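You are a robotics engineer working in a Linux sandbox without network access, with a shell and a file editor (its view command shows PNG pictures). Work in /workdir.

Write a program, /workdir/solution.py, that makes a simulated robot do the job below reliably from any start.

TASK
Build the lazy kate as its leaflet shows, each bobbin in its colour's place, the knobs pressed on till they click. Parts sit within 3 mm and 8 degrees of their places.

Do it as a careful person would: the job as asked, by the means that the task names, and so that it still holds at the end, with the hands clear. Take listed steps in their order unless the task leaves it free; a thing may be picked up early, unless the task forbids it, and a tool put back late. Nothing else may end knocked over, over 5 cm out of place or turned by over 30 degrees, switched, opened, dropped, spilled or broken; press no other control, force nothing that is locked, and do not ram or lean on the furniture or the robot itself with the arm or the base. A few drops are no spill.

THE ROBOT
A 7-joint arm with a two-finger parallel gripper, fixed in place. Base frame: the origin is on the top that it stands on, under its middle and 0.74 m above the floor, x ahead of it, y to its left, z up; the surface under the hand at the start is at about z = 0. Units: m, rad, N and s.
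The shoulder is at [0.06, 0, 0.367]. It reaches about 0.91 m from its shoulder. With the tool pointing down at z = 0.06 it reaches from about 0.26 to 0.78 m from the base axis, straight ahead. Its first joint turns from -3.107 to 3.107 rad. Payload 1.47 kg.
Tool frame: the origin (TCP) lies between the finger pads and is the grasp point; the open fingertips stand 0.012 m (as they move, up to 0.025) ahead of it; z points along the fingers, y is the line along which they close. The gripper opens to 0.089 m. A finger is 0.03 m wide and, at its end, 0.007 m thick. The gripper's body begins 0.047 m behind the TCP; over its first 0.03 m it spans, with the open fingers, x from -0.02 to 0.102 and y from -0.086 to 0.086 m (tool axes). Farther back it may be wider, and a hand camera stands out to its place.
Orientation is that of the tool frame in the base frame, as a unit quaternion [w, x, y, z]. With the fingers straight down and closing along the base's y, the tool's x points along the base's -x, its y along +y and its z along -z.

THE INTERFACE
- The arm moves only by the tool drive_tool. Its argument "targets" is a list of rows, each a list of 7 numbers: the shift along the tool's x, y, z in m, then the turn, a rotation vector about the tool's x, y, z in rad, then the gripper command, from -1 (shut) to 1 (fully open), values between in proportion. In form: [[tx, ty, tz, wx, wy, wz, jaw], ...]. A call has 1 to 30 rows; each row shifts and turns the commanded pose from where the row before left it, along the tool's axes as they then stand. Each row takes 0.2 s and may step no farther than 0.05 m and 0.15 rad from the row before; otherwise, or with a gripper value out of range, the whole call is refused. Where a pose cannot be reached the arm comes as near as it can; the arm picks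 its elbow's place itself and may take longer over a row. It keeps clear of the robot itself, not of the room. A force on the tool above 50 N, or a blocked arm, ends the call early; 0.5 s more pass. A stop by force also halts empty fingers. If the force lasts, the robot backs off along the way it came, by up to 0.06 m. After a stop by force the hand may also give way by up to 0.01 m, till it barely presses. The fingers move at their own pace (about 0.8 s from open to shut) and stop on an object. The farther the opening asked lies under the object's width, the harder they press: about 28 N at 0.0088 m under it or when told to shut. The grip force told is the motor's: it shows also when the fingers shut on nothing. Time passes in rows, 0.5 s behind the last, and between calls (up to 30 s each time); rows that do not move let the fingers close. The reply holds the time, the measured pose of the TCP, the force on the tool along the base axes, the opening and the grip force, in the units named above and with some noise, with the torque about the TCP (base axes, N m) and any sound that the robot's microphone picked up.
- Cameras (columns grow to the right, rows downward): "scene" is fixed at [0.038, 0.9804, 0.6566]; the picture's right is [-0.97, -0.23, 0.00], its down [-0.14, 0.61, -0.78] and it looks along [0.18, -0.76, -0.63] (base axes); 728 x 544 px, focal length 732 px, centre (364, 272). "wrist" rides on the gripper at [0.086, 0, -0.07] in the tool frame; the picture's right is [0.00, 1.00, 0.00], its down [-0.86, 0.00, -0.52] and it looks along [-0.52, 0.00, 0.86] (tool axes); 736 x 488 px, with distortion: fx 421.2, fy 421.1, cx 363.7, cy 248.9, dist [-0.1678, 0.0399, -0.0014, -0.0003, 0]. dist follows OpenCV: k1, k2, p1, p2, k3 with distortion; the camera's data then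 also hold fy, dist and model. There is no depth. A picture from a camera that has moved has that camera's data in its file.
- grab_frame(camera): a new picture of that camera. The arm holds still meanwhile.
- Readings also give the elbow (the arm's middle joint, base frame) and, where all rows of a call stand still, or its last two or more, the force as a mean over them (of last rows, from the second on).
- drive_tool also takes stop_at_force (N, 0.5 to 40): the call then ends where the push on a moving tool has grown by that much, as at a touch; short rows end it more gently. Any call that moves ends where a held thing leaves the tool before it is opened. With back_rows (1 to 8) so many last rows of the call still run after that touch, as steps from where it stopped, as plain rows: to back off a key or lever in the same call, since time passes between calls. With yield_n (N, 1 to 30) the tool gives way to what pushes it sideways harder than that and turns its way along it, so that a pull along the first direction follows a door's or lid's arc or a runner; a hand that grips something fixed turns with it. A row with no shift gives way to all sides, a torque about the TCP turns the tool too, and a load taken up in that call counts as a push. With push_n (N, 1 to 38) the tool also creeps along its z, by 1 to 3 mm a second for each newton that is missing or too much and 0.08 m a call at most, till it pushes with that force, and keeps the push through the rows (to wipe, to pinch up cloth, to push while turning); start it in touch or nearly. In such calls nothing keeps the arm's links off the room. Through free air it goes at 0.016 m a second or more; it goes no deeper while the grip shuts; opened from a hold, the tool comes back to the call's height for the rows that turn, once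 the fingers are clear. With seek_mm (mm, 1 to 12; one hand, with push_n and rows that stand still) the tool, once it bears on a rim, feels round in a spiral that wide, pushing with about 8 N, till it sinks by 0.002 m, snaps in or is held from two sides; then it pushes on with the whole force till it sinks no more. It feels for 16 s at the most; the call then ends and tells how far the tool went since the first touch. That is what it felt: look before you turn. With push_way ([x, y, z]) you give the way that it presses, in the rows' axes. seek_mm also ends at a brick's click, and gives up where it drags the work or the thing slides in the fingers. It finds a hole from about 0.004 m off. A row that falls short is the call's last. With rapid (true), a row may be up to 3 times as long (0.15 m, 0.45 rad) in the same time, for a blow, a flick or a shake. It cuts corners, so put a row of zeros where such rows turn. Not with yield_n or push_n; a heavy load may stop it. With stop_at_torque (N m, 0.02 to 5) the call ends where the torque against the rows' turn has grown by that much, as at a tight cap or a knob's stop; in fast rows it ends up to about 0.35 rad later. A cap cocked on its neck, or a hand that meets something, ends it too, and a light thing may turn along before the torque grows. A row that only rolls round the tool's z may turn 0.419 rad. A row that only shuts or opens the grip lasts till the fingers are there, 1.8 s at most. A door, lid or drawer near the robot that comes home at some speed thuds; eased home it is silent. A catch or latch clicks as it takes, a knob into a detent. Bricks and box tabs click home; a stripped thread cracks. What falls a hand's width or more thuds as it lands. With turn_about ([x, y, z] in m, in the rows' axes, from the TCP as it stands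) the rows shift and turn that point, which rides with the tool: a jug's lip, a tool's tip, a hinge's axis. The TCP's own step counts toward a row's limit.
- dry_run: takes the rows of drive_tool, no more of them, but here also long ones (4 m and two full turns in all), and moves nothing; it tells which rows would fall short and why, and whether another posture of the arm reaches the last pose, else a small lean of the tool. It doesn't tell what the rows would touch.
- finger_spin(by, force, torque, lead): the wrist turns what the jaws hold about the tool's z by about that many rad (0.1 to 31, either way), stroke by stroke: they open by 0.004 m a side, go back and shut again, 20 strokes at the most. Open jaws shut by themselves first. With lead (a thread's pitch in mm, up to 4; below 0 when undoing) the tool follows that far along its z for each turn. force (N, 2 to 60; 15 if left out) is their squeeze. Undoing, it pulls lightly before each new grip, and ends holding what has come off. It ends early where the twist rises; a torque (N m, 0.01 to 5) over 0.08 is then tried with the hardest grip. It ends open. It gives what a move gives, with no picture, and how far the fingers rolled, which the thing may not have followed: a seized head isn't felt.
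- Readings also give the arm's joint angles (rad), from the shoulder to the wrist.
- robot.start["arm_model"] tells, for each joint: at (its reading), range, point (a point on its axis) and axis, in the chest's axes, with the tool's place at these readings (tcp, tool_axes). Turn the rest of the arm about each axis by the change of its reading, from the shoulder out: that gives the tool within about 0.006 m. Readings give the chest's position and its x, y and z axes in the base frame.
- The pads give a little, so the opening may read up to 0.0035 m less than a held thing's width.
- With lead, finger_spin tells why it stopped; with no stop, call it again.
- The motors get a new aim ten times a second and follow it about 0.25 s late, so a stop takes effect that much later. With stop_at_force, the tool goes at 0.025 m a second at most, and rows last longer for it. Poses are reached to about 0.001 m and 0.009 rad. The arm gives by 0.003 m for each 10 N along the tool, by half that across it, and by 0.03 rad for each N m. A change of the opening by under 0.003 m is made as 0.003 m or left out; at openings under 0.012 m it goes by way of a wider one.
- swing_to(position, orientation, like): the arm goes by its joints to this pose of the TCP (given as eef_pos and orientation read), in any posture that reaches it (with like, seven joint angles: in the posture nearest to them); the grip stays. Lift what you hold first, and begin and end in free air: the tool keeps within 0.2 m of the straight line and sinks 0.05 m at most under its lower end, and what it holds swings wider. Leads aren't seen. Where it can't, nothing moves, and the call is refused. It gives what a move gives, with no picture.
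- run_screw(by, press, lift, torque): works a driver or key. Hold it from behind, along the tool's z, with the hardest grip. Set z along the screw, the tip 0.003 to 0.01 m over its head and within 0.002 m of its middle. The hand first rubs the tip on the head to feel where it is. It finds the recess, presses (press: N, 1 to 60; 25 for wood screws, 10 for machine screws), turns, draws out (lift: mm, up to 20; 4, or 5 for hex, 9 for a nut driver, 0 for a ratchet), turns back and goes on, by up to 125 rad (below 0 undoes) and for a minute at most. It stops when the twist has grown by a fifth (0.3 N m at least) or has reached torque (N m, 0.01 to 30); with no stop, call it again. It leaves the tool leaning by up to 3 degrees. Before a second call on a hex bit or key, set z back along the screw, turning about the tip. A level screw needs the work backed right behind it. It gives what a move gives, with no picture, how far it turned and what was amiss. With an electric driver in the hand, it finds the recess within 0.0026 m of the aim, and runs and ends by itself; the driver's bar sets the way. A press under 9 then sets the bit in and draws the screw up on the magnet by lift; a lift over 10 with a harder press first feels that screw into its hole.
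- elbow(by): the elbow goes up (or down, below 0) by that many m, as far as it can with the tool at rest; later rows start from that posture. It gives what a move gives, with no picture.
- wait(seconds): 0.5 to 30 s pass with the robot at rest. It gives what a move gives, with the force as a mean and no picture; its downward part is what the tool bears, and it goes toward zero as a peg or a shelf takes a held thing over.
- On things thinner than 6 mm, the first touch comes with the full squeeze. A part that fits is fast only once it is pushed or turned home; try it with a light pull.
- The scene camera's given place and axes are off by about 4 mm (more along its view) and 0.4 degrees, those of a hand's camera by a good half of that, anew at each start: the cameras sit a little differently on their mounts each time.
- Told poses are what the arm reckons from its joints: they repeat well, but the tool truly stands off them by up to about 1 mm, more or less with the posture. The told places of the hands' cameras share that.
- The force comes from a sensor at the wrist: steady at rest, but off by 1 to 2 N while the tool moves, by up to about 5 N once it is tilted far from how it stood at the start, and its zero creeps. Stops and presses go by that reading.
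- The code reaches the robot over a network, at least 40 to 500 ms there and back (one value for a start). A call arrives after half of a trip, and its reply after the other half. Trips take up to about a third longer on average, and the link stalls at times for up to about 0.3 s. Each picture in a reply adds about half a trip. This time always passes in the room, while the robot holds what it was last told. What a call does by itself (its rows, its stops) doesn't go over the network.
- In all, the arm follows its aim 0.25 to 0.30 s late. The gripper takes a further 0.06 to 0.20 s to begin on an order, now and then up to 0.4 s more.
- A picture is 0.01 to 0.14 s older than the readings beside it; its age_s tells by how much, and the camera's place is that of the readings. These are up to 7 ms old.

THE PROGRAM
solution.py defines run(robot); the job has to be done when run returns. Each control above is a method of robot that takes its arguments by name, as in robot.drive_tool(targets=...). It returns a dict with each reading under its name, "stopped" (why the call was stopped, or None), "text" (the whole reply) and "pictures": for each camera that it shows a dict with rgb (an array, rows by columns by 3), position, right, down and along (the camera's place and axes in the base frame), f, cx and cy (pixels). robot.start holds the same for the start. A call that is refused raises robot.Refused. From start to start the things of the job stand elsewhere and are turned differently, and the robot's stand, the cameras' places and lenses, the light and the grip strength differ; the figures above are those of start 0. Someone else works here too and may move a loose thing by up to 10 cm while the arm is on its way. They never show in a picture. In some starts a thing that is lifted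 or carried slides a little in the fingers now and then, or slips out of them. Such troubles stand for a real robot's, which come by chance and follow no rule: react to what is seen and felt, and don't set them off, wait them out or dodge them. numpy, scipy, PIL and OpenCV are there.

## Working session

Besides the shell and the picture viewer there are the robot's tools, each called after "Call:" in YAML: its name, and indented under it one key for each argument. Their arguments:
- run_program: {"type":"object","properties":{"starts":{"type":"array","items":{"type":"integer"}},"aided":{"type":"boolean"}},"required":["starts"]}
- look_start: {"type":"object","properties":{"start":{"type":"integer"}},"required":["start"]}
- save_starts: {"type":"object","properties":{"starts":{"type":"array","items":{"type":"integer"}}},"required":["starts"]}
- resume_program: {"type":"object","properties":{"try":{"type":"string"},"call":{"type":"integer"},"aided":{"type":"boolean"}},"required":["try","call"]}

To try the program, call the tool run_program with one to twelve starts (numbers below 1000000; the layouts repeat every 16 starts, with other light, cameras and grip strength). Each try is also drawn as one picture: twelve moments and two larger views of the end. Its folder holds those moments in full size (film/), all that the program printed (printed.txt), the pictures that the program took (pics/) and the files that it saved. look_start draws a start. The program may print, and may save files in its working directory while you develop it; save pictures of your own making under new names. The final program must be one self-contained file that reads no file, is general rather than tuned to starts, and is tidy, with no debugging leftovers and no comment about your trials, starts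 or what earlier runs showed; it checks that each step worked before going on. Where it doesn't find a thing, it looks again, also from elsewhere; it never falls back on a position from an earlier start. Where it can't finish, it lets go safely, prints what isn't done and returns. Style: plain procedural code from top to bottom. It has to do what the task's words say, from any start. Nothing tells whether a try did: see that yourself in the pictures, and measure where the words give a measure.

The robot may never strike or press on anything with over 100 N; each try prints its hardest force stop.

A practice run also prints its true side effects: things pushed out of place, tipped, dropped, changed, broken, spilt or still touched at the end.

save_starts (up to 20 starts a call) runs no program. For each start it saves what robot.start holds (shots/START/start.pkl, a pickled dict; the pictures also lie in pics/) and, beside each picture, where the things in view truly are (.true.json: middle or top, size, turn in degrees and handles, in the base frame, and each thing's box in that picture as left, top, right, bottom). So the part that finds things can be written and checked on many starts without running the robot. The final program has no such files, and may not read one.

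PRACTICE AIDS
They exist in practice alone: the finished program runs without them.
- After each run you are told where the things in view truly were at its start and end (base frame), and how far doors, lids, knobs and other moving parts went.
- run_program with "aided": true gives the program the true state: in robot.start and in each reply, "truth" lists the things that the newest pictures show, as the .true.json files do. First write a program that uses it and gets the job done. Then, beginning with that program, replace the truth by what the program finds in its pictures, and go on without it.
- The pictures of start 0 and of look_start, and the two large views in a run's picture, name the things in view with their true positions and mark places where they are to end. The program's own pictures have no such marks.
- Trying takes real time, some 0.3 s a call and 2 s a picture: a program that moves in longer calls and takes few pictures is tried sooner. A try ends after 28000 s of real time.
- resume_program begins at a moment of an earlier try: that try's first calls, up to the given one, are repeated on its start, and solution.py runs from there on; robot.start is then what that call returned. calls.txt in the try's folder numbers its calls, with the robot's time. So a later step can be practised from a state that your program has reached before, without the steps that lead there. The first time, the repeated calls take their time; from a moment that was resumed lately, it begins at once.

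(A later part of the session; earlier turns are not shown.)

```bash
cd /workdir; cut -c1-260 runs/010_start0/log.txt
```

```text
[3 5s]   ! grab_frame None {'taken': ''}
[5 9s]   ! grab_frame None {'taken': ''}
[7 12s]   ! grab_frame None {'taken': ''}
[9 16s]   ! grab_frame None {'taken': ''}
[11 28s]   ! grab_frame None {'taken': ''}
[13 32s]   ! grab_frame None {'taken': ''}
[15 37s]   ! grab_frame None {'taken': ''}
[17 44s]   ! grab_frame None {'taken': ''}
[19 53s]   ! grab_frame None {'taken': ''}
[21 58s]   ! grab_frame None {'taken': ''}
[23 65s]   ! grab_frame None {'taken': ''}
[25 69s]   ! grab_frame None {'taken': ''}
[27 73s]   ! grab_frame None {'taken': ''}
[29 94s]   ! grab_frame None {'taken': ''}
[30 94s]   ! elbow None {'out of reach, approached as far as the arm can': 'row 1'}
[32 100s]   ! grab_frame None {'taken': ''}
[34 107s]   ! grab_frame None {'taken': ''}
[35 107s]   ! elbow None {'out of reach, approached as far as the arm can': 'row 1'}
[37 114s]   ! grab_frame None {'taken': ''}
[39 120s]   ! grab_frame None {'taken': ''}
[41 134s]   ! grab_frame None {'taken': ''}
[43 138s]   ! grab_frame None {'taken': ''}
[45 141s]   ! grab_frame None {'taken': ''}
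[47 145s]   ! grab_frame None {'taken': ''}
[49 149s]   ! grab_frame None {'taken': ''}
[51 157s]   ! grab_frame None {'taken': ''}
[51 157s] colours [[130.67, 48.4, 42.67] [173.93, 156.69, 117.06] [54.91, 66.42, 94.72]] [[171.42, 70.81, 61.09] [189.43, 167.99, 141.19] [61.07, 77.96, 115.16]]
[51 157s] mount [1.28, 1.58, -2.3, -1.7, 0.5, 0.1]
[51 157s]    base [271.26, 213.84, 0.0] -98.86
[51 157s]    leaflet [456.33, 224.32, 0.0] -91.45
[51 157s]    tray [275.54, 532.41, 0.0] 101.93
[51 157s]    bobbin [373.24, 496.74, 6.0] 101.93
[51 157s]    bobbin [187.52, 484.09, 6.0] 101.93
[51 157s]    bobbin [191.62, 581.17, 6.0] 101.93
[51 157s]    tray [302.3, -93.82, 0.0] 90.16
[51 157s]    disc [302.4, -165.85, 6.0] 90.16
[51 157s]    disc [285.07, -31.91, 6.0] 90.16
[51 157s]    disc [222.22, -93.09, 6.0] 90.16
[51 157s]    knob [223.35, -155.03, 6.0] 90.16
[51 157s]    knob [227.0, -29.05, 6.0] 90.16
[51 157s]    knob [159.6, -212.64, 0.0] 90.16
[51 157s]    rod [381.82, -23.77, 10.0] 90.16
[51 157s]    rod [382.15, -93.59, 10.0] 90.16
[51 157s]    rod [382.49, -163.51, 10.0] 90.16
[51 157s]    rack [382.15, -93.62, 0.0] -89.72
[51 157s] STEP ('rod', 0)
[53 163s]   ! grab_frame None {'taken': ''}
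[60 174s]   ! elbow None {'out of reach, approached as far as the arm can': 'row 1'}
[62 181s]   ! grab_frame None {'taken': ''}
[64 184s]   ! grab_frame None {'taken': ''}
[64 184s] hold rod 0.84 [0.26, -0.6, -0.16] [-0.11, 0.25, -0.0]
[64 184s] base 0.88 [0.29, -0.06, 0.0]
[68 191s] probe True [-0.51, -0.53, -5.73] [0.9, -0.5, -0.5]
[69 191s]   ! drive_tool stopped in row 5: the force on the tool changed by as much as was asked; the commanded pose now lies on the row's line, as far along as the tool got {'stopped in row 5': "the force on the tool changed by as much as was asked; the comma
[69 194s] down False [0.13, 0.01, -0.03] [1.1, 0.5, 0.1] [[1.0, 0.0, 0.0], [0.0, 1.0, 0.0], [0.0, 0.0, 1.0]] stopped in row 5: the force on the tool changed by as much as was asked; the commanded pose now lies on the row's line, as far along as the tool got
[70 195s] let go  -0.014] elbow: [0.113, 0.0711, 0.651] joints allow a turn about the tool's z of: [3.142, -3.142] chest position: [0.0, -0.0002, 0.3671] chest axes: [[1.0, 0.0, 0.0], [0.0, 1.0, 0.0], [0.0, 0.0, 1.0]]
[72 198s]   ! grab_frame None {'taken': ''}
[72 198s] check True [-0.37, -0.3, 0.22]
[72 198s] STEP ('rod', 1)
[74 204s]   ! grab_frame None {'taken': ''}
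[82 221s]   ! grab_frame None {'taken': ''}
[84 224s]   ! grab_frame None {'taken': ''}
[84 224s] hold rod 0.83 [-0.25, -0.53, -0.13] [-0.07, 0.12, 0.0]
[84 224s] base 0.91 [-0.31, 0.04, 0.0]
[88 231s] probe True [1.12, 0.06, -6.17] [0.3, -0.2, -0.8]
[89 231s]   ! drive_tool stopped in row 4: the force on the tool changed by as much as was asked; the commanded pose now lies on the row's line, as far along as the tool got {'stopped in row 4': "the force on the tool changed by as much as was asked; the comma
[89 233s] down False [1.24, 0.5, -0.07] [0.7, 0.1, 0.1] [[1.0, 0.0, 0.0], [0.0, 1.0, 0.0], [0.0, 0.0, 1.0]] stopped in row 4: the force on the tool changed by as much as was asked; the commanded pose now lies on the row's line, as far along as the tool got
[90 234s] let go  0.138] elbow: [0.0821, 0.014, 0.6638] joints allow a turn about the tool's z of: [2.967, -3.316] chest position: [0.0, -0.0002, 0.3671] chest axes: [[1.0, 0.0, 0.0], [0.0, 1.0, 0.0], [0.0, 0.0, 1.0]]
[92 236s]   ! grab_frame None {'taken': ''}
[92 236s] check True [-0.32, -0.16, -0.19]
[92 236s] STEP ('rod', 2)
[94 243s]   ! grab_frame None {'taken': ''}
[101 255s]   ! elbow None {'out of reach, approached as far as the arm can': 'row 1'}
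[103 261s]   ! grab_frame None {'taken': ''}
[105 264s]   ! grab_frame None {'taken': ''}
[105 264s] hold rod 0.82 [0.39, -0.95, -0.1] [0.33, 0.16, -0.0]
[105 264s] base 0.96 [0.14, 0.2, 0.0]
[109 271s] probe True [-0.22, 0.67, -5.9] [0.5, -0.3, -0.7]
[110 271s]   ! drive_tool stopped in row 5: the force on the tool changed by as much as was asked; the commanded pose now lies on the row's line, as far along as the tool got {'stopped in row 5': "the force on the tool changed by as much as was asked; the comm
[110 273s] down False [0.11, 0.25, 0.09] [1.6, -0.7, 0.1] [[1.0, 0.0, 0.0], [0.0, 1.0, 0.0], [0.0, 0.0, 1.0]] stopped in row 5: the force on the tool changed by as much as was asked; the commanded pose now lies on the row's line, as far along as the tool got
[111 275s] let go  0.047] elbow: [0.035, -0.0501, 0.659] joints allow a turn about the tool's z of: [3.491, -3.665] chest position: [0.0, -0.0002, 0.3671] chest axes: [[1.0, 0.0, 0.0], [0.0, 1.0, 0.0], [0.0, 0.0, 1.0]]
[113 277s]   ! grab_frame None {'taken': ''}
[113 277s] check True [-0.32, -0.23, 0.7]
[113 277s] STEP ('disc', 0)
[116 287s]   ! grab_frame None {'taken': ''}
[124 303s]   ! grab_frame None {'taken': ''}
[126 306s]   ! grab_frame None {'taken': ''}
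[126 306s] hold disc 0.85 [0.01, -0.78, -0.22] [0.05, -0.02, 0.0]
[126 306s] base 0.87 [0.11, -0.36, 0.0]
[126 306s] rod top True [0.25, 0.19, 0.46]
[130 314s] probe True [-0.25, -0.47, -5.38] [0.7, -0.5, -0.3]
[131 317s] down True [0.1, -0.28, 64.92] [0.7, -0.5, -0.3]  -0.003] elbow: [0.116, 0.075, 0.6499] joints allow a turn about the tool's z of: [3.142, -3.142] chest position: [0.0, -0.0002, 0.3671] chest axes: [[1.0, 0.0, 0.0], [0.0, 1.0, 0.0], [0.0, 0.0, 1.0]]
[132 318s] let go  -0.003] elbow: [0.116, 0.075, 0.6499] joints allow a turn about the tool's z of: [3.142, -3.142] chest position: [0.0, -0.0002, 0.3671] chest axes: [[1.0, 0.0, 0.0], [0.0, 1.0, 0.0], [0.0, 0.0, 1.0]]
[134 320s]   ! grab_frame None {'taken': ''}
[134 320s] check True [-0.22, 0.32, 2.0]
[134 320s] STEP ('disc', 1)
[136 327s]   ! grab_frame None {'taken': ''}
[143 340s]   ! grab_frame None {'taken': ''}
[145 343s]   ! grab_frame None {'taken': ''}
[145 343s] hold disc 0.84 [0.41, -0.8, -0.17] [0.03, -0.15, 0.0]
[145 343s] base 0.87 [-0.32, 0.11, 0.0]
[145 343s] rod top True [0.08, 0.35, 0.32]
[149 350s] probe True [0.17, -0.07, -5.33] [0.9, -0.4, -0.2]
[150 353s] down True [0.37, 0.12, 65.37] [0.8, -0.2, 0.0]  0.222] elbow: [0.0939, 0.009, 0.6628] joints allow a turn about the tool's z of: [2.793, -4.014] chest position: [0.0, -0.0002, 0.3671] chest axes: [[1.0, 0.0, 0.0], [0.0, 1.0, 0.0], [0.0, 0.0, 1.0]]
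[151 355s] let go  0.222] elbow: [0.0939, 0.009, 0.6628] joints allow a turn about the tool's z of: [2.793, -4.014] chest position: [0.0, -0.0002, 0.3671] chest axes: [[1.0, 0.0, 0.0], [0.0, 1.0, 0.0], [0.0, 0.0, 1.0]]
[153 357s]   ! grab_frame None {'taken': ''}
[153 357s] check True [0.41, 0.18, 1.1]
[153 357s] STEP ('disc', 2)
[155 365s]   ! grab_frame None {'taken': ''}
[163 378s]   ! grab_frame None {'taken': ''}
[164 378s]   ! elbow None {'out of reach, approached as far as the arm can': 'row 1'}
[166 382s]   ! grab_frame None {'taken': ''}
[166 382s] hold disc 0.82 [0.29, -0.82, -0.64] [0.04, -0.14, 0.0]
[166 382s] base 0.97 [0.04, 0.13, 0.0]
[166 382s] rod top True [-0.09, 0.02, 0.74]
[170 390s] probe True [-0.35, -0.52, -6.79] [0.7, -0.6, 0.1]
[171 393s] down True [-0.04, -0.51, 66.01] [0.6, -0.6, 0.0] .124] elbow: [0.0609, -0.0499, 0.6602] joints allow a turn about the tool's z of: [3.142, -3.665] chest position: [0.0, -0.0002, 0.3671] chest axes: [[1.0, 0.0, 0.0], [0.0, 1.0, 0.0], [0.0, 0.0, 1.0]]
[172 394s] let go 6, 0.124] elbow: [0.06, -0.05, 0.6601] joints allow a turn about the tool's z of: [3.142, -3.665] chest position: [0.0, -0.0002, 0.3671] chest axes: [[1.0, 0.0, 0.0], [0.0, 1.0, 0.0], [0.0, 0.0, 1.0]]
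[174 397s]   ! grab_frame None {'taken': ''}
[174 397s] check True [0.31, -0.29, 1.74]
[174 397s] STEP ('bobbin', 0)
[176 403s]   ! grab_frame None {'taken': ''}
[184 417s]   ! grab_frame None {'taken': ''}
[186 420s]   ! grab_frame None {'taken': ''}
[186 420s] hold bobbin 0.91 [-0.03, -0.65, -0.25] [-0.24, 0.06, -0.0]
[186 420s] base 0.58 [0.1, -0.17, 0.0]
[186 420s] rod top True [0.22, 0.17, 0.12]
[190 427s] probe True [0.23, -0.08, -5.85] [0.5, -0.4, -1.3]
[191 427s]   ! drive_tool stopped in row 24: the force on the tool changed by as much as was asked; the commanded pose now lies on the row's line, as far along as the tool got {'stopped in row 24': "the force on the tool changed by as much as was asked; the co
[191 433s] down False [-0.16, 0.24, 2.35] [0.9, -0.3, 0.0] [1.0, 0.0, 0.0], [0.0, 1.0, 0.0], [0.0, 0.0, 1.0]] stopped in row 24: the force on the tool changed by as much as was asked; the commanded pose now lies on the row's line, as far along as the tool got
[192 435s] let go  -0.063] elbow: [0.1009, 0.074, 0.652] joints allow a turn about the tool's z of: [3.491, -2.967] chest position: [0.0, -0.0002, 0.3671] chest axes: [[1.0, 0.0, 0.0], [0.0, 1.0, 0.0], [0.0, 0.0, 1.0]]
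[194 437s]   ! grab_frame None {'taken': ''}
[194 437s] check True [-0.44, 0.12, 2.45]
[194 437s] STEP ('bobbin', 1)
[196 443s]   ! grab_frame None {'taken': ''}
[204 459s]   ! grab_frame None {'taken': ''}
[206 462s]   ! grab_frame None {'taken': ''}
[206 462s] hold bobbin 0.84 [-0.34, -0.08, -0.49] [-0.38, 0.04, 0.0]
[206 462s] base 0.77 [0.07, 0.11, 0.0]
[206 462s] rod top True [0.08, 0.18, 0.04]
[210 469s] probe True [0.15, 0.49, -6.1] [0.4, -0.5, -1.5]
[211 469s]   ! drive_tool stopped in row 24: the force on the tool changed by as much as was asked; the commanded pose now lies on the row's line, as far along as the tool got {'stopped in row 24': "the force on the tool changed by as much as was asked; the co
[211 475s] down False [-0.01, 0.99, 2.3] [0.5, -0.7, 0.2] [1.0, 0.0, 0.0], [0.0, 1.0, 0.0], [0.0, 0.0, 1.0]] stopped in row 24: the force on the tool changed by as much as was asked; the commanded pose now lies on the row's line, as far along as the tool got
[212 477s] let go  0.236] elbow: [0.0891, -0.006, 0.663] joints allow a turn about the tool's z of: [2.967, -4.014] chest position: [0.0, -0.0002, 0.3671] chest axes: [[1.0, 0.0, 0.0], [0.0, 1.0, 0.0], [0.0, 0.0, 1.0]]
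[214 479s]   ! grab_frame None {'taken': ''}
[214 479s] check True [-1.05, 0.8, 2.44]
[214 479s] STEP ('bobbin', 2)
[216 484s]   ! grab_frame None {'taken': ''}
[224 500s]   ! grab_frame None {'taken': ''}
[226 502s]   ! grab_frame None {'taken': ''}
[226 502s] hold bobbin 0.87 [-0.16, -0.57, -0.31] [-0.21, 0.12, 0.0]
[226 502s] base 0.87 [0.16, 0.1, 0.0]
[226 502s] rod top True [-0.22, -0.01, 0.01]
[229 508s] probe True [0.09, -0.54, -6.39] [0.5, 0.0, -1.6]
[230 508s]   ! drive_tool stopped in row 24: the force on the tool changed by as much as was asked; the commanded pose now lies on the row's line, as far along as the tool got {'stopped in row 24': "the force on the tool changed by as much as was asked; the co
[230 514s] down False [-0.71, 0.08, 2.31] [0.7, -0.1, -0.2] [1.0, 0.0, 0.0], [0.0, 1.0, 0.0], [0.0, 0.0, 1.0]] stopped in row 24: the force on the tool changed by as much as was asked; the commanded pose now lies on the row's line, as far along as the tool got
[231 516s] let go .281] elbow: [0.0481, -0.0989, 0.6471] joints allow a turn about the tool's z of: [3.491, -3.665] chest position: [0.0, -0.0002, 0.3671] chest axes: [[1.0, 0.0, 0.0], [0.0, 1.0, 0.0], [0.0, 0.0, 1.0]]
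[233 518s]   ! grab_frame None {'taken': ''}
[233 518s] check True [-1.1, -0.06, 2.48]
[233 518s] STEP ('knob', 0)
[235 524s]   ! grab_frame None {'taken': ''}
[244 543s]   ! grab_frame None {'taken': ''}
[245 543s]   ! elbow None {'out of reach, approached as far as the arm can': 'row 1'}
[247 547s]   ! grab_frame None {'taken': ''}
[247 547s] hold knob 0.81 [-0.15, -0.87, 0.24] [0.05, -0.17, -0.0]
[247 547s] base 0.94 [-0.07, -0.09, 0.0]
[247 547s] rod top True [-0.11, -0.02, 0.19]
[248 547s]   ! elbow None {'out of reach, approached as far as the arm can': 'row 1'}
[252 554s]   ! drive_tool stopped in row 5: the force on the tool changed by as much as was asked; the commanded pose now lies on the row's line, as far along as the tool got {'stopped in row 5': "the force on the tool changed by as much as was asked; the comm
[252 556s] probe False [0.34, 0.72, -0.74] [0.5, 0.1, -0.5]
[256 561s] probe True [-0.76, 0.02, -5.94] [0.3, -0.2, -0.6]
[257 561s]   ! drive_tool stopped in row 3: the force on the tool changed by as much as was asked; the commanded pose now lies on the row's line, as far along as the tool got {'stopped in row 3': "the force on the tool changed by as much as was asked; the comm
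[257 563s] down False [0.02, 0.62, 0.65] [0.4, -0.2, 0.2] [[1.0, 0.0, 0.0], [0.0, 1.0, 0.0], [0.0, 0.0, 1.0]] stopped in row 3: the force on the tool changed by as much as was asked; the commanded pose now lies on the row's line, as far along as the tool got
[258 564s] press 154.55 [0.28, -0.3, 3.57]  0.024] elbow: [0.0921, 0.0342, 0.661] joints allow a turn about the tool's z of: [2.967, -2.967] chest position: [0.0, -0.0002, 0.3671] chest axes: [[1.0, 0.0, 0.0], [0.0, 1.0, 0.0], [0.0, 0.0, 1.0]]
[259 566s] press 154.55 [-0.05, -0.61, 7.54]  [0.0921, 0.0342, 0.661] joints allow a turn about the tool's z of: [2.967, -2.967] chest position: [0.0, -0.0002, 0.3671] chest axes: [[1.0, 0.0, 0.0001], [0.0, 1.0, 0.0001], [-0.0001, -0.0001, 1.0]]
[260 568s] press 154.35 [-0.25, -0.68, 11.16]  [0.0919, 0.035, 0.6611] joints allow a turn about the tool's z of: [2.967, -2.967] chest position: [0.0, -0.0002, 0.3671] chest axes: [[1.0, 0.0, 0.0001], [0.0, 1.0, 0.0001], [-0.0001, -0.0001, 1.0]]
[261 569s] press 154.35 [-0.39, -0.97, 14.38]  [0.0919, 0.035, 0.6611] joints allow a turn about the tool's z of: [2.967, -2.967] chest position: [0.0, -0.0002, 0.3671] chest axes: [[1.0, 0.0, 0.0002], [0.0, 1.0, 0.0002], [-0.0002, -0.0002, 1.0]]
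[262 571s] press 153.35 [-0.12, -0.59, 15.31] 921, 0.0361, 0.6612] joints allow a turn about the tool's z of: [2.967, -2.967] chest position: [-0.0001, -0.0003, 0.3671] chest axes: [[1.0, 0.0, 0.0002], [0.0, 1.0, 0.0002], [-0.0002, -0.0002, 1.0]]
[263 573s] press 151.45 [-0.28, -0.65, 16.27] 929, 0.0382, 0.6602] joints allow a turn about the tool's z of: [2.967, -2.967] chest position: [-0.0001, -0.0003, 0.3671] chest axes: [[1.0, 0.0, 0.0002], [0.0, 1.0, 0.0002], [-0.0002, -0.0002, 1.0]]
< truncated lines 181-188 >
...1.0, 0.0, 0.0], [0.0, 1.0, 0.0], [0.0, 0.0, 1.0]]
[273 588s]   ! grab_frame None {'taken': ''}
[273 588s] check True [-0.52, -0.1, -0.03]
[273 588s] STEP ('knob', 1)
[275 596s]   ! grab_frame None {'taken': ''}
[282 607s]   ! drive_tool None {'out of reach, approached as far as the arm can': "row 15 (row 15: the arm would meet the robot's body; short by 0.023 m and 0.052 rad)"}
[283 612s]   ! grab_frame None {'taken': ''}
[284 612s]   ! elbow None {'out of reach, approached as far as the arm can': 'row 1'}
[286 616s]   ! grab_frame None {'taken': ''}
[286 616s] hold knob 0.75 [-0.17, -0.81, 0.26] [0.01, -0.23, -0.0]
[286 616s] base 0.93 [0.0, 0.32, 0.0]
[286 616s] rod top True [-1.12, 0.16, -0.1]
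[287 616s]   ! elbow None {'out of reach, approached as far as the arm can': 'row 1'}
[291 623s]   ! drive_tool stopped in row 4: the force on the tool changed by as much as was asked; the commanded pose now lies on the row's line, as far along as the tool got {'stopped in row 4': "the force on the tool changed by as much as was asked; the comm
[291 624s] probe False [-0.05, 0.39, -1.04] [0.7, -0.4, -0.1]
[294 629s] probe True [0.15, -1.11, -6.84] [0.5, -0.2, -0.4]
[295 629s]   ! drive_tool None {'out of reach, approached as far as the arm can': "row 2 (row 2: the arm would meet the robot's body; short by 0.003 m and 0.0 rad)"}
[295 630s] down False [-1.17, -0.95, 0.76] [0.4, -0.3, 2.1] bot's body; short by 0.003 m and 0.0 rad) joints allow a turn about the tool's z of: [4.014, 0.0] chest position: [0.0, -0.0002, 0.3671] chest axes: [[1.0, 0.0, 0.0], [0.0, 1.0, 0.0], [0.0, 0.0, 1.0]]
[296 632s] press 154.66 [0.22, -0.95, 8.05] : [-0.0411, 0.2529, 0.2461] joints allow a turn about the tool's z of: [4.014, 0.0] chest position: [0.0, -0.0002, 0.3671] chest axes: [[1.0, 0.0, 0.0001], [0.0, 1.0, 0.0001], [-0.0001, -0.0001, 1.0]]
[297 633s] press 154.56 [0.37, -0.74, 7.93] : [-0.0411, 0.2529, 0.2461] joints allow a turn about the tool's z of: [4.014, 0.0] chest position: [0.0, -0.0002, 0.3671] chest axes: [[1.0, 0.0, 0.0001], [0.0, 1.0, 0.0001], [-0.0001, -0.0001, 1.0]]
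[298 635s] press 154.56 [0.41, -0.66, 7.89] : [-0.0411, 0.2529, 0.2461] joints allow a turn about the tool's z of: [4.014, 0.0] chest position: [0.0, -0.0002, 0.3671] chest axes: [[1.0, 0.0, 0.0001], [0.0, 1.0, 0.0001], [-0.0001, -0.0001, 1.0]]
[299 636s] press 154.56 [0.42, -0.68, 7.89] : [-0.0411, 0.2529, 0.2461] joints allow a turn about the tool's z of: [4.014, 0.0] chest position: [0.0, -0.0002, 0.3671] chest axes: [[1.0, 0.0, 0.0001], [0.0, 1.0, 0.0001], [-0.0001, -0.0001, 1.0]]
[300 638s] press 154.56 [0.41, -0.66, 7.91] : [-0.0411, 0.2529, 0.2461] joints allow a turn about the tool's z of: [4.014, 0.0] chest position: [0.0, -0.0002, 0.3671] chest axes: [[1.0, 0.0, 0.0001], [0.0, 1.0, 0.0001], [-0.0001, -0.0001, 1.0]]
[301 640s] press 154.56 [0.41, -0.63, 7.9] : [-0.0411, 0.2529, 0.2461] joints allow a turn about the tool's z of: [4.014, 0.0] chest position: [0.0, -0.0002, 0.3671] chest axes: [[1.0, 0.0, 0.0001], [0.0, 1.0, 0.0001], [-0.0001, -0.0001, 1.0]]
[302 642s] press 154.56 [0.38, -0.67, 7.87] : [-0.0411, 0.2529, 0.2461] joints allow a turn about the tool's z of: [4.014, 0.0] chest position: [0.0, -0.0002, 0.3671] chest axes: [[1.0, 0.0, 0.0001], [0.0, 1.0, 0.0001], [-0.0001, -0.0001, 1.0]]
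[303 643s] press 154.56 [0.39, -0.66, 7.87] : [-0.0411, 0.2529, 0.2461] joints allow a turn about the tool's z of: [4.014, 0.0] chest position: [0.0, -0.0002, 0.3671] chest axes: [[1.0, 0.0, 0.0001], [0.0, 1.0, 0.0001], [-0.0001, -0.0001, 1.0]]
[304 645s] press 154.46 [0.43, -0.67, 7.86] : [-0.0411, 0.2529, 0.2461] joints allow a turn about the tool's z of: [4.014, 0.0] chest position: [0.0, -0.0002, 0.3671] chest axes: [[1.0, 0.0, 0.0001], [0.0, 1.0, 0.0001], [-0.0001, -0.0001, 1.0]]
[305 646s] press 154.46 [0.39, -0.66, 7.87] : [-0.0411, 0.2529, 0.2461] joints allow a turn about the tool's z of: [4.014, 0.0] chest position: [0.0, -0.0002, 0.3671] chest axes: [[1.0, 0.0, 0.0001], [0.0, 1.0, 0.0001], [-0.0001, -0.0001, 1.0]]
[306 648s] press 154.46 [0.34, -0.64, 7.93] : [-0.0411, 0.2529, 0.2461] joints allow a turn about the tool's z of: [4.014, 0.0] chest position: [0.0, -0.0002, 0.3671] chest axes: [[1.0, 0.0, 0.0001], [0.0, 1.0, 0.0001], [-0.0001, -0.0001, 1.0]]
[307 650s] press 154.46 [0.33, -0.64, 7.94] : [-0.0411, 0.2529, 0.2461] joints allow a turn about the tool's z of: [4.014, 0.0] chest position: [0.0, -0.0002, 0.3671] chest axes: [[1.0, 0.0, 0.0001], [0.0, 1.0, 0.0001], [-0.0001, -0.0001, 1.0]]
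[309 653s] let go , -0.984] elbow: [-0.0421, 0.2622, 0.269] joints allow a turn about the tool's z of: [4.014, 0.0] chest position: [0.0, -0.0002, 0.3671] chest axes: [[1.0, 0.0, 0.0], [0.0, 1.0, 0.0], [0.0, 0.0, 1.0]]
[311 654s]   ! grab_frame None {'taken': ''}
[311 654s] check True [-0.51, 0.17, 1.02]
[311 654s] STEP ('knob', 2)
[312 654s]   ! elbow None {'out of reach, approached as far as the arm can': 'row 1'}
[315 670s]   ! grab_frame None {'taken': ''}
[323 687s]   ! drive_tool None {'out of reach, approached as far as the arm can': "row 1 (row 1: the arm would meet the robot's body; short by 0.01 m and 0.07 rad)"}
[324 688s]   ! grab_frame None {'taken': ''}
[325 688s]   ! elbow None {'out of reach, approached as far as the arm can': 'row 1'}
[327 692s]   ! grab_frame None {'taken': ''}
[327 692s] hold knob 0.74 [-1.62, -0.84, 0.18] [0.03, -0.27, -0.0]
[327 692s] base 0.93 [-0.35, -0.03, 0.0]
[327 692s] rod top False [0.0, 0.0, -0.0]
[328 692s]   ! elbow None {'out of reach, approached as far as the arm can': 'row 1'}
[329 694s]   ! drive_tool None {'out of reach, approached as far as the arm can': "row 4 (row 4: the arm would meet the robot's body; short by 0.004 m and 0.0 rad)"}
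[330 696s]   ! drive_tool None {'out of reach, approached as far as the arm can': "row 1 (row 1: the arm would meet the robot's body; short by 0.009 m and 0.0 rad)"}
[331 699s] probe False [1.33, -3.77, 20.33] [0.1, -0.4, -0.5]
[333 700s]   ! drive_tool None {'out of reach, approached as far as the arm can': "row 1 (row 1: the arm would meet the robot's body; short by 0.004 m and 0.0 rad)"}
[334 703s] probe False [1.34, -2.57, 18.91] [0.1, -0.2, -0.5]
[336 704s]   ! drive_tool None {'out of reach, approached as far as the arm can': "row 1 (row 1: the arm would meet the robot's body; short by 0.007 m and 0.0 rad)"}
[337 707s] probe False [1.18, -2.69, 19.81] [0.1, -0.2, -0.6]
[339 708s]   ! drive_tool None {'out of reach, approached as far as the arm can': "row 1 (row 1: the arm would meet the robot's body; short by 0.008 m and 0.0 rad)"}
[340 711s] probe False [1.14, -2.27, 20.61] [0.3, -0.4, -0.6]
[342 712s]   ! drive_tool None {'out of reach, approached as far as the arm can': "row 1 (row 1: the arm would meet the robot's body; short by 0.004 m and 0.0 rad)"}
[343 715s] probe False [1.34, -2.57, 19.31] [0.0, -0.2, -0.3]
[345 716s]   ! drive_tool None {'out of reach, approached as far as the arm can': "row 1 (row 1: the arm would meet the robot's body; short by 0.007 m and 0.0 rad)"}
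[346 719s] probe False [1.38, -2.19, 18.81] [0.1, -0.3, -0.4]
[348 720s]   ! drive_tool stopped in row 2: the arm was blocked (arm near the robot's body); the commanded pose is now the measured one {'out of reach, approached as far as the arm can': "row 1 (row 1: the arm would meet the robot's body; short by 0.007 m and 
[349 721s]   ! drive_tool None {'stops so far': 1}
[349 723s] probe False [1.34, -2.07, 19.31] [0.0, -0.4, -0.4]
[350 723s]   ! drive_tool None {'stops so far': 1}
[351 724s]   ! drive_tool stopped in row 2: the arm was blocked (arm near the robot's body); the commanded pose is now the measured one {'out of reach, approached as far as the arm can': "row 1 (row 1: the arm would meet the robot's body; short by 0.007 m and 
[352 725s]   ! drive_tool stopped in row 2: the arm was blocked (arm near the robot's body); the commanded pose is now the measured one {'stops so far': 3, 'stopped in row 2': "the arm was blocked (arm near the robot's body); the commanded pose is now the meas
[352 726s] probe False [1.44, -1.97, 22.31] [0.1, -0.1, -0.3]
[353 726s]   ! drive_tool None {'stops so far': 3}
[354 727s]   ! drive_tool None {'out of reach, approached as far as the arm can': "row 1 (row 1: the arm would meet the robot's body; short by 0.005 m and 0.0 rad)", 'stops so far': 3}
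[355 728s]   ! drive_tool stopped in row 1: the arm was blocked (arm near the robot's body); the commanded pose is now the measured one {'stops so far': 4, 'stopped in row 1': "the arm was blocked (arm near the robot's body); the commanded pose is now the meas
[355 729s] probe False [1.08, -2.39, 22.51] [0.3, -0.4, -0.4]
[356 729s]   ! drive_tool None {'stops so far': 4}
[357 730s]   ! drive_tool stopped in row 2: the arm was blocked (arm near the robot's body); the commanded pose is now the measured one {'out of reach, approached as far as the arm can': "row 1 (row 1: the arm would meet the robot's body; short by 0.005 m and 
[358 731s]   ! drive_tool stopped in row 2: the arm was blocked (arm near the robot's body); the commanded pose is now the measured one {'stops so far': 6, 'stopped in row 2': "the arm was blocked (arm near the robot's body); the commanded pose is now the meas
[358 732s] probe False [1.14, -2.37, 25.61] [0.2, -0.3, -0.2]
[359 732s]   ! drive_tool None {'stops so far': 6}
[360 733s]   ! drive_tool None {'out of reach, approached as far as the arm can': "row 1 (row 1: the arm would meet the robot's body; short by 0.005 m and 0.0 rad)", 'stops so far': 6}
[361 734s]   ! drive_tool stopped in row 1: the arm was blocked (arm near the robot's body); the commanded pose is now the measured one {'stops so far': 7, 'stopped in row 1': "the arm was blocked (arm near the robot's body); the commanded pose is now the meas
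[361 735s] probe False [1.04, -2.27, 25.71] [0.0, -0.5, -0.6]
[362 735s]   ! drive_tool None {'stops so far': 7}
[363 736s]   ! drive_tool stopped in row 1: the arm was blocked (arm near the robot's body); the commanded pose is now the measured one {'stops so far': 8, 'stopped in row 1': "the arm was blocked (arm near the robot's body); the commanded pose is now the meas
[364 737s]   ! drive_tool None {'stops so far': 8}
[364 739s] probe True [0.88, -1.79, 19.61] [0.2, -0.3, -0.3]
[365 739s]   ! drive_tool None {'out of reach, approached as far as the arm can': "row 1 (row 1: the arm would meet the robot's body; short by 0.004 m and 0.0 rad)", 'stops so far': 8}
[365 740s] down False [0.88, -1.79, 31.71] [0.2, -0.2, -0.3] t by 0.004 m and 0.0 rad) joints allow a turn about the tool's z of: [4.189, 0.0] chest position: [0.0, -0.0002, 0.3671] chest axes: [[1.0, 0.0, 0.0], [0.0, 1.0, 0.0], [0.0, 0.0, 1.0]] stops so far: 
[366 740s]   ! drive_tool None {'stops so far': 8}
[366 742s] press 184.71 [0.1, -0.46, -0.13] : [-0.0491, 0.2512, 0.25] joints allow a turn about the tool's z of: [4.189, 0.0] chest position: [0.0, -0.0002, 0.3671] chest axes: [[1.0, 0.0, 0.0], [0.0, 1.0, 0.0], [0.0, 0.0, 1.0]] stops so far: 8
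[367 742s]   ! drive_tool None {'stops so far': 8}
[367 744s] press 184.71 [0.13, -0.44, -0.11] : [-0.0491, 0.2512, 0.25] joints allow a turn about the tool's z of: [4.189, 0.0] chest position: [0.0, -0.0002, 0.3671] chest axes: [[1.0, 0.0, 0.0], [0.0, 1.0, 0.0], [0.0, 0.0, 1.0]] stops so far: 8
[368 744s]   ! drive_tool None {'stops so far': 8}
[368 745s] press 184.71 [0.13, -0.44, -0.07] : [-0.0491, 0.2512, 0.25] joints allow a turn about the tool's z of: [4.189, 0.0] chest position: [0.0, -0.0002, 0.3671] chest axes: [[1.0, 0.0, 0.0], [0.0, 1.0, 0.0], [0.0, 0.0, 1.0]] stops so far: 8
[369 745s]   ! drive_tool None {'stops so far': 8}
[369 747s] press 184.71 [0.12, -0.44, -0.13] : [-0.0491, 0.2512, 0.25] joints allow a turn about the tool's z of: [4.189, 0.0] chest position: [0.0, -0.0002, 0.3671] chest axes: [[1.0, 0.0, 0.0], [0.0, 1.0, 0.0], [0.0, 0.0, 1.0]] stops so far: 8
[370 747s]   ! drive_tool None {'stops so far': 8}
[370 748s] press 184.71 [0.07, -0.39, -0.12] : [-0.0491, 0.2512, 0.25] joints allow a turn about the tool's z of: [4.189, 0.0] chest position: [0.0, -0.0002, 0.3671] chest axes: [[1.0, 0.0, 0.0], [0.0, 1.0, 0.0], [0.0, 0.0, 1.0]] stops so far: 8
[371 748s]   ! drive_tool None {'stops so far': 8}
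[371 750s] press 184.71 [0.08, -0.41, -0.14] : [-0.0491, 0.2512, 0.25] joints allow a turn about the tool's z of: [4.189, 0.0] chest position: [0.0, -0.0002, 0.3671] chest axes: [[1.0, 0.0, 0.0], [0.0, 1.0, 0.0], [0.0, 0.0, 1.0]] stops so far: 8
[372 750s]   ! drive_tool None {'stops so far': 8}
[372 752s] press 184.71 [0.08, -0.41, -0.15] : [-0.0491, 0.2512, 0.25] joints allow a turn about the tool's z of: [4.189, 0.0] chest position: [0.0, -0.0002, 0.3671] chest axes: [[1.0, 0.0, 0.0], [0.0, 1.0, 0.0], [0.0, 0.0, 1.0]] stops so far: 8
[373 752s]   ! drive_tool None {'stops so far': 8}
[373 754s] press 184.71 [0.04, -0.47, -0.13] : [-0.0491, 0.2512, 0.25] joints allow a turn about the tool's z of: [4.189, 0.0] chest position: [0.0, -0.0002, 0.3671] chest axes: [[1.0, 0.0, 0.0], [0.0, 1.0, 0.0], [0.0, 0.0, 1.0]] stops so far: 8
[374 754s]   ! drive_tool None {'stops so far': 8}
[374 755s] press 184.71 [0.01, -0.44, -0.13] : [-0.0491, 0.2512, 0.25] joints allow a turn about the tool's z of: [4.189, 0.0] chest position: [0.0, -0.0002, 0.3671] chest axes: [[1.0, 0.0, 0.0], [0.0, 1.0, 0.0], [0.0, 0.0, 1.0]] stops so far: 8
[375 755s]   ! drive_tool None {'stops so far': 8}
[375 757s] press 184.71 [0.0, -0.35, -0.15] : [-0.0491, 0.2512, 0.25] joints allow a turn about the tool's z of: [4.189, 0.0] chest position: [0.0, -0.0002, 0.3671] chest axes: [[1.0, 0.0, 0.0], [0.0, 1.0, 0.0], [0.0, 0.0, 1.0]] stops so far: 8
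[376 757s]   ! drive_tool None {'stops so far': 8}
[376 758s] press 184.71 [-0.02, -0.34, -0.18] : [-0.0491, 0.2512, 0.25] joints allow a turn about the tool's z of: [4.189, 0.0] chest position: [0.0, -0.0002, 0.3671] chest axes: [[1.0, 0.0, 0.0], [0.0, 1.0, 0.0], [0.0, 0.0, 1.0]] stops so far: 8
[377 758s]   ! drive_tool None {'stops so far': 8}
[377 760s] press 184.71 [-0.03, -0.33, -0.2] : [-0.0491, 0.2512, 0.25] joints allow a turn about the tool's z of: [4.189, 0.0] chest position: [0.0, -0.0002, 0.3671] chest axes: [[1.0, 0.0, 0.0], [0.0, 1.0, 0.0], [0.0, 0.0, 1.0]] stops so far: 8
[378 760s]   ! drive_tool None {'stops so far': 8}
[379 762s]   ! drive_tool None {'stops so far': 8}
[379 764s] let go  [-0.0481, 0.2631, 0.278] joints allow a turn about the tool's z of: [4.363, 0.0] chest position: [0.0, -0.0002, 0.3671] chest axes: [[1.0, 0.0, 0.0], [0.0, 1.0, 0.0], [0.0, 0.0, 1.0]] stops so far: 8
[380 764s]   ! drive_tool None {'stops so far': 8}
[381 765s]   ! grab_frame None {'taken': ''}
[381 765s] check False [0.0, 0.0, 0.0]
```

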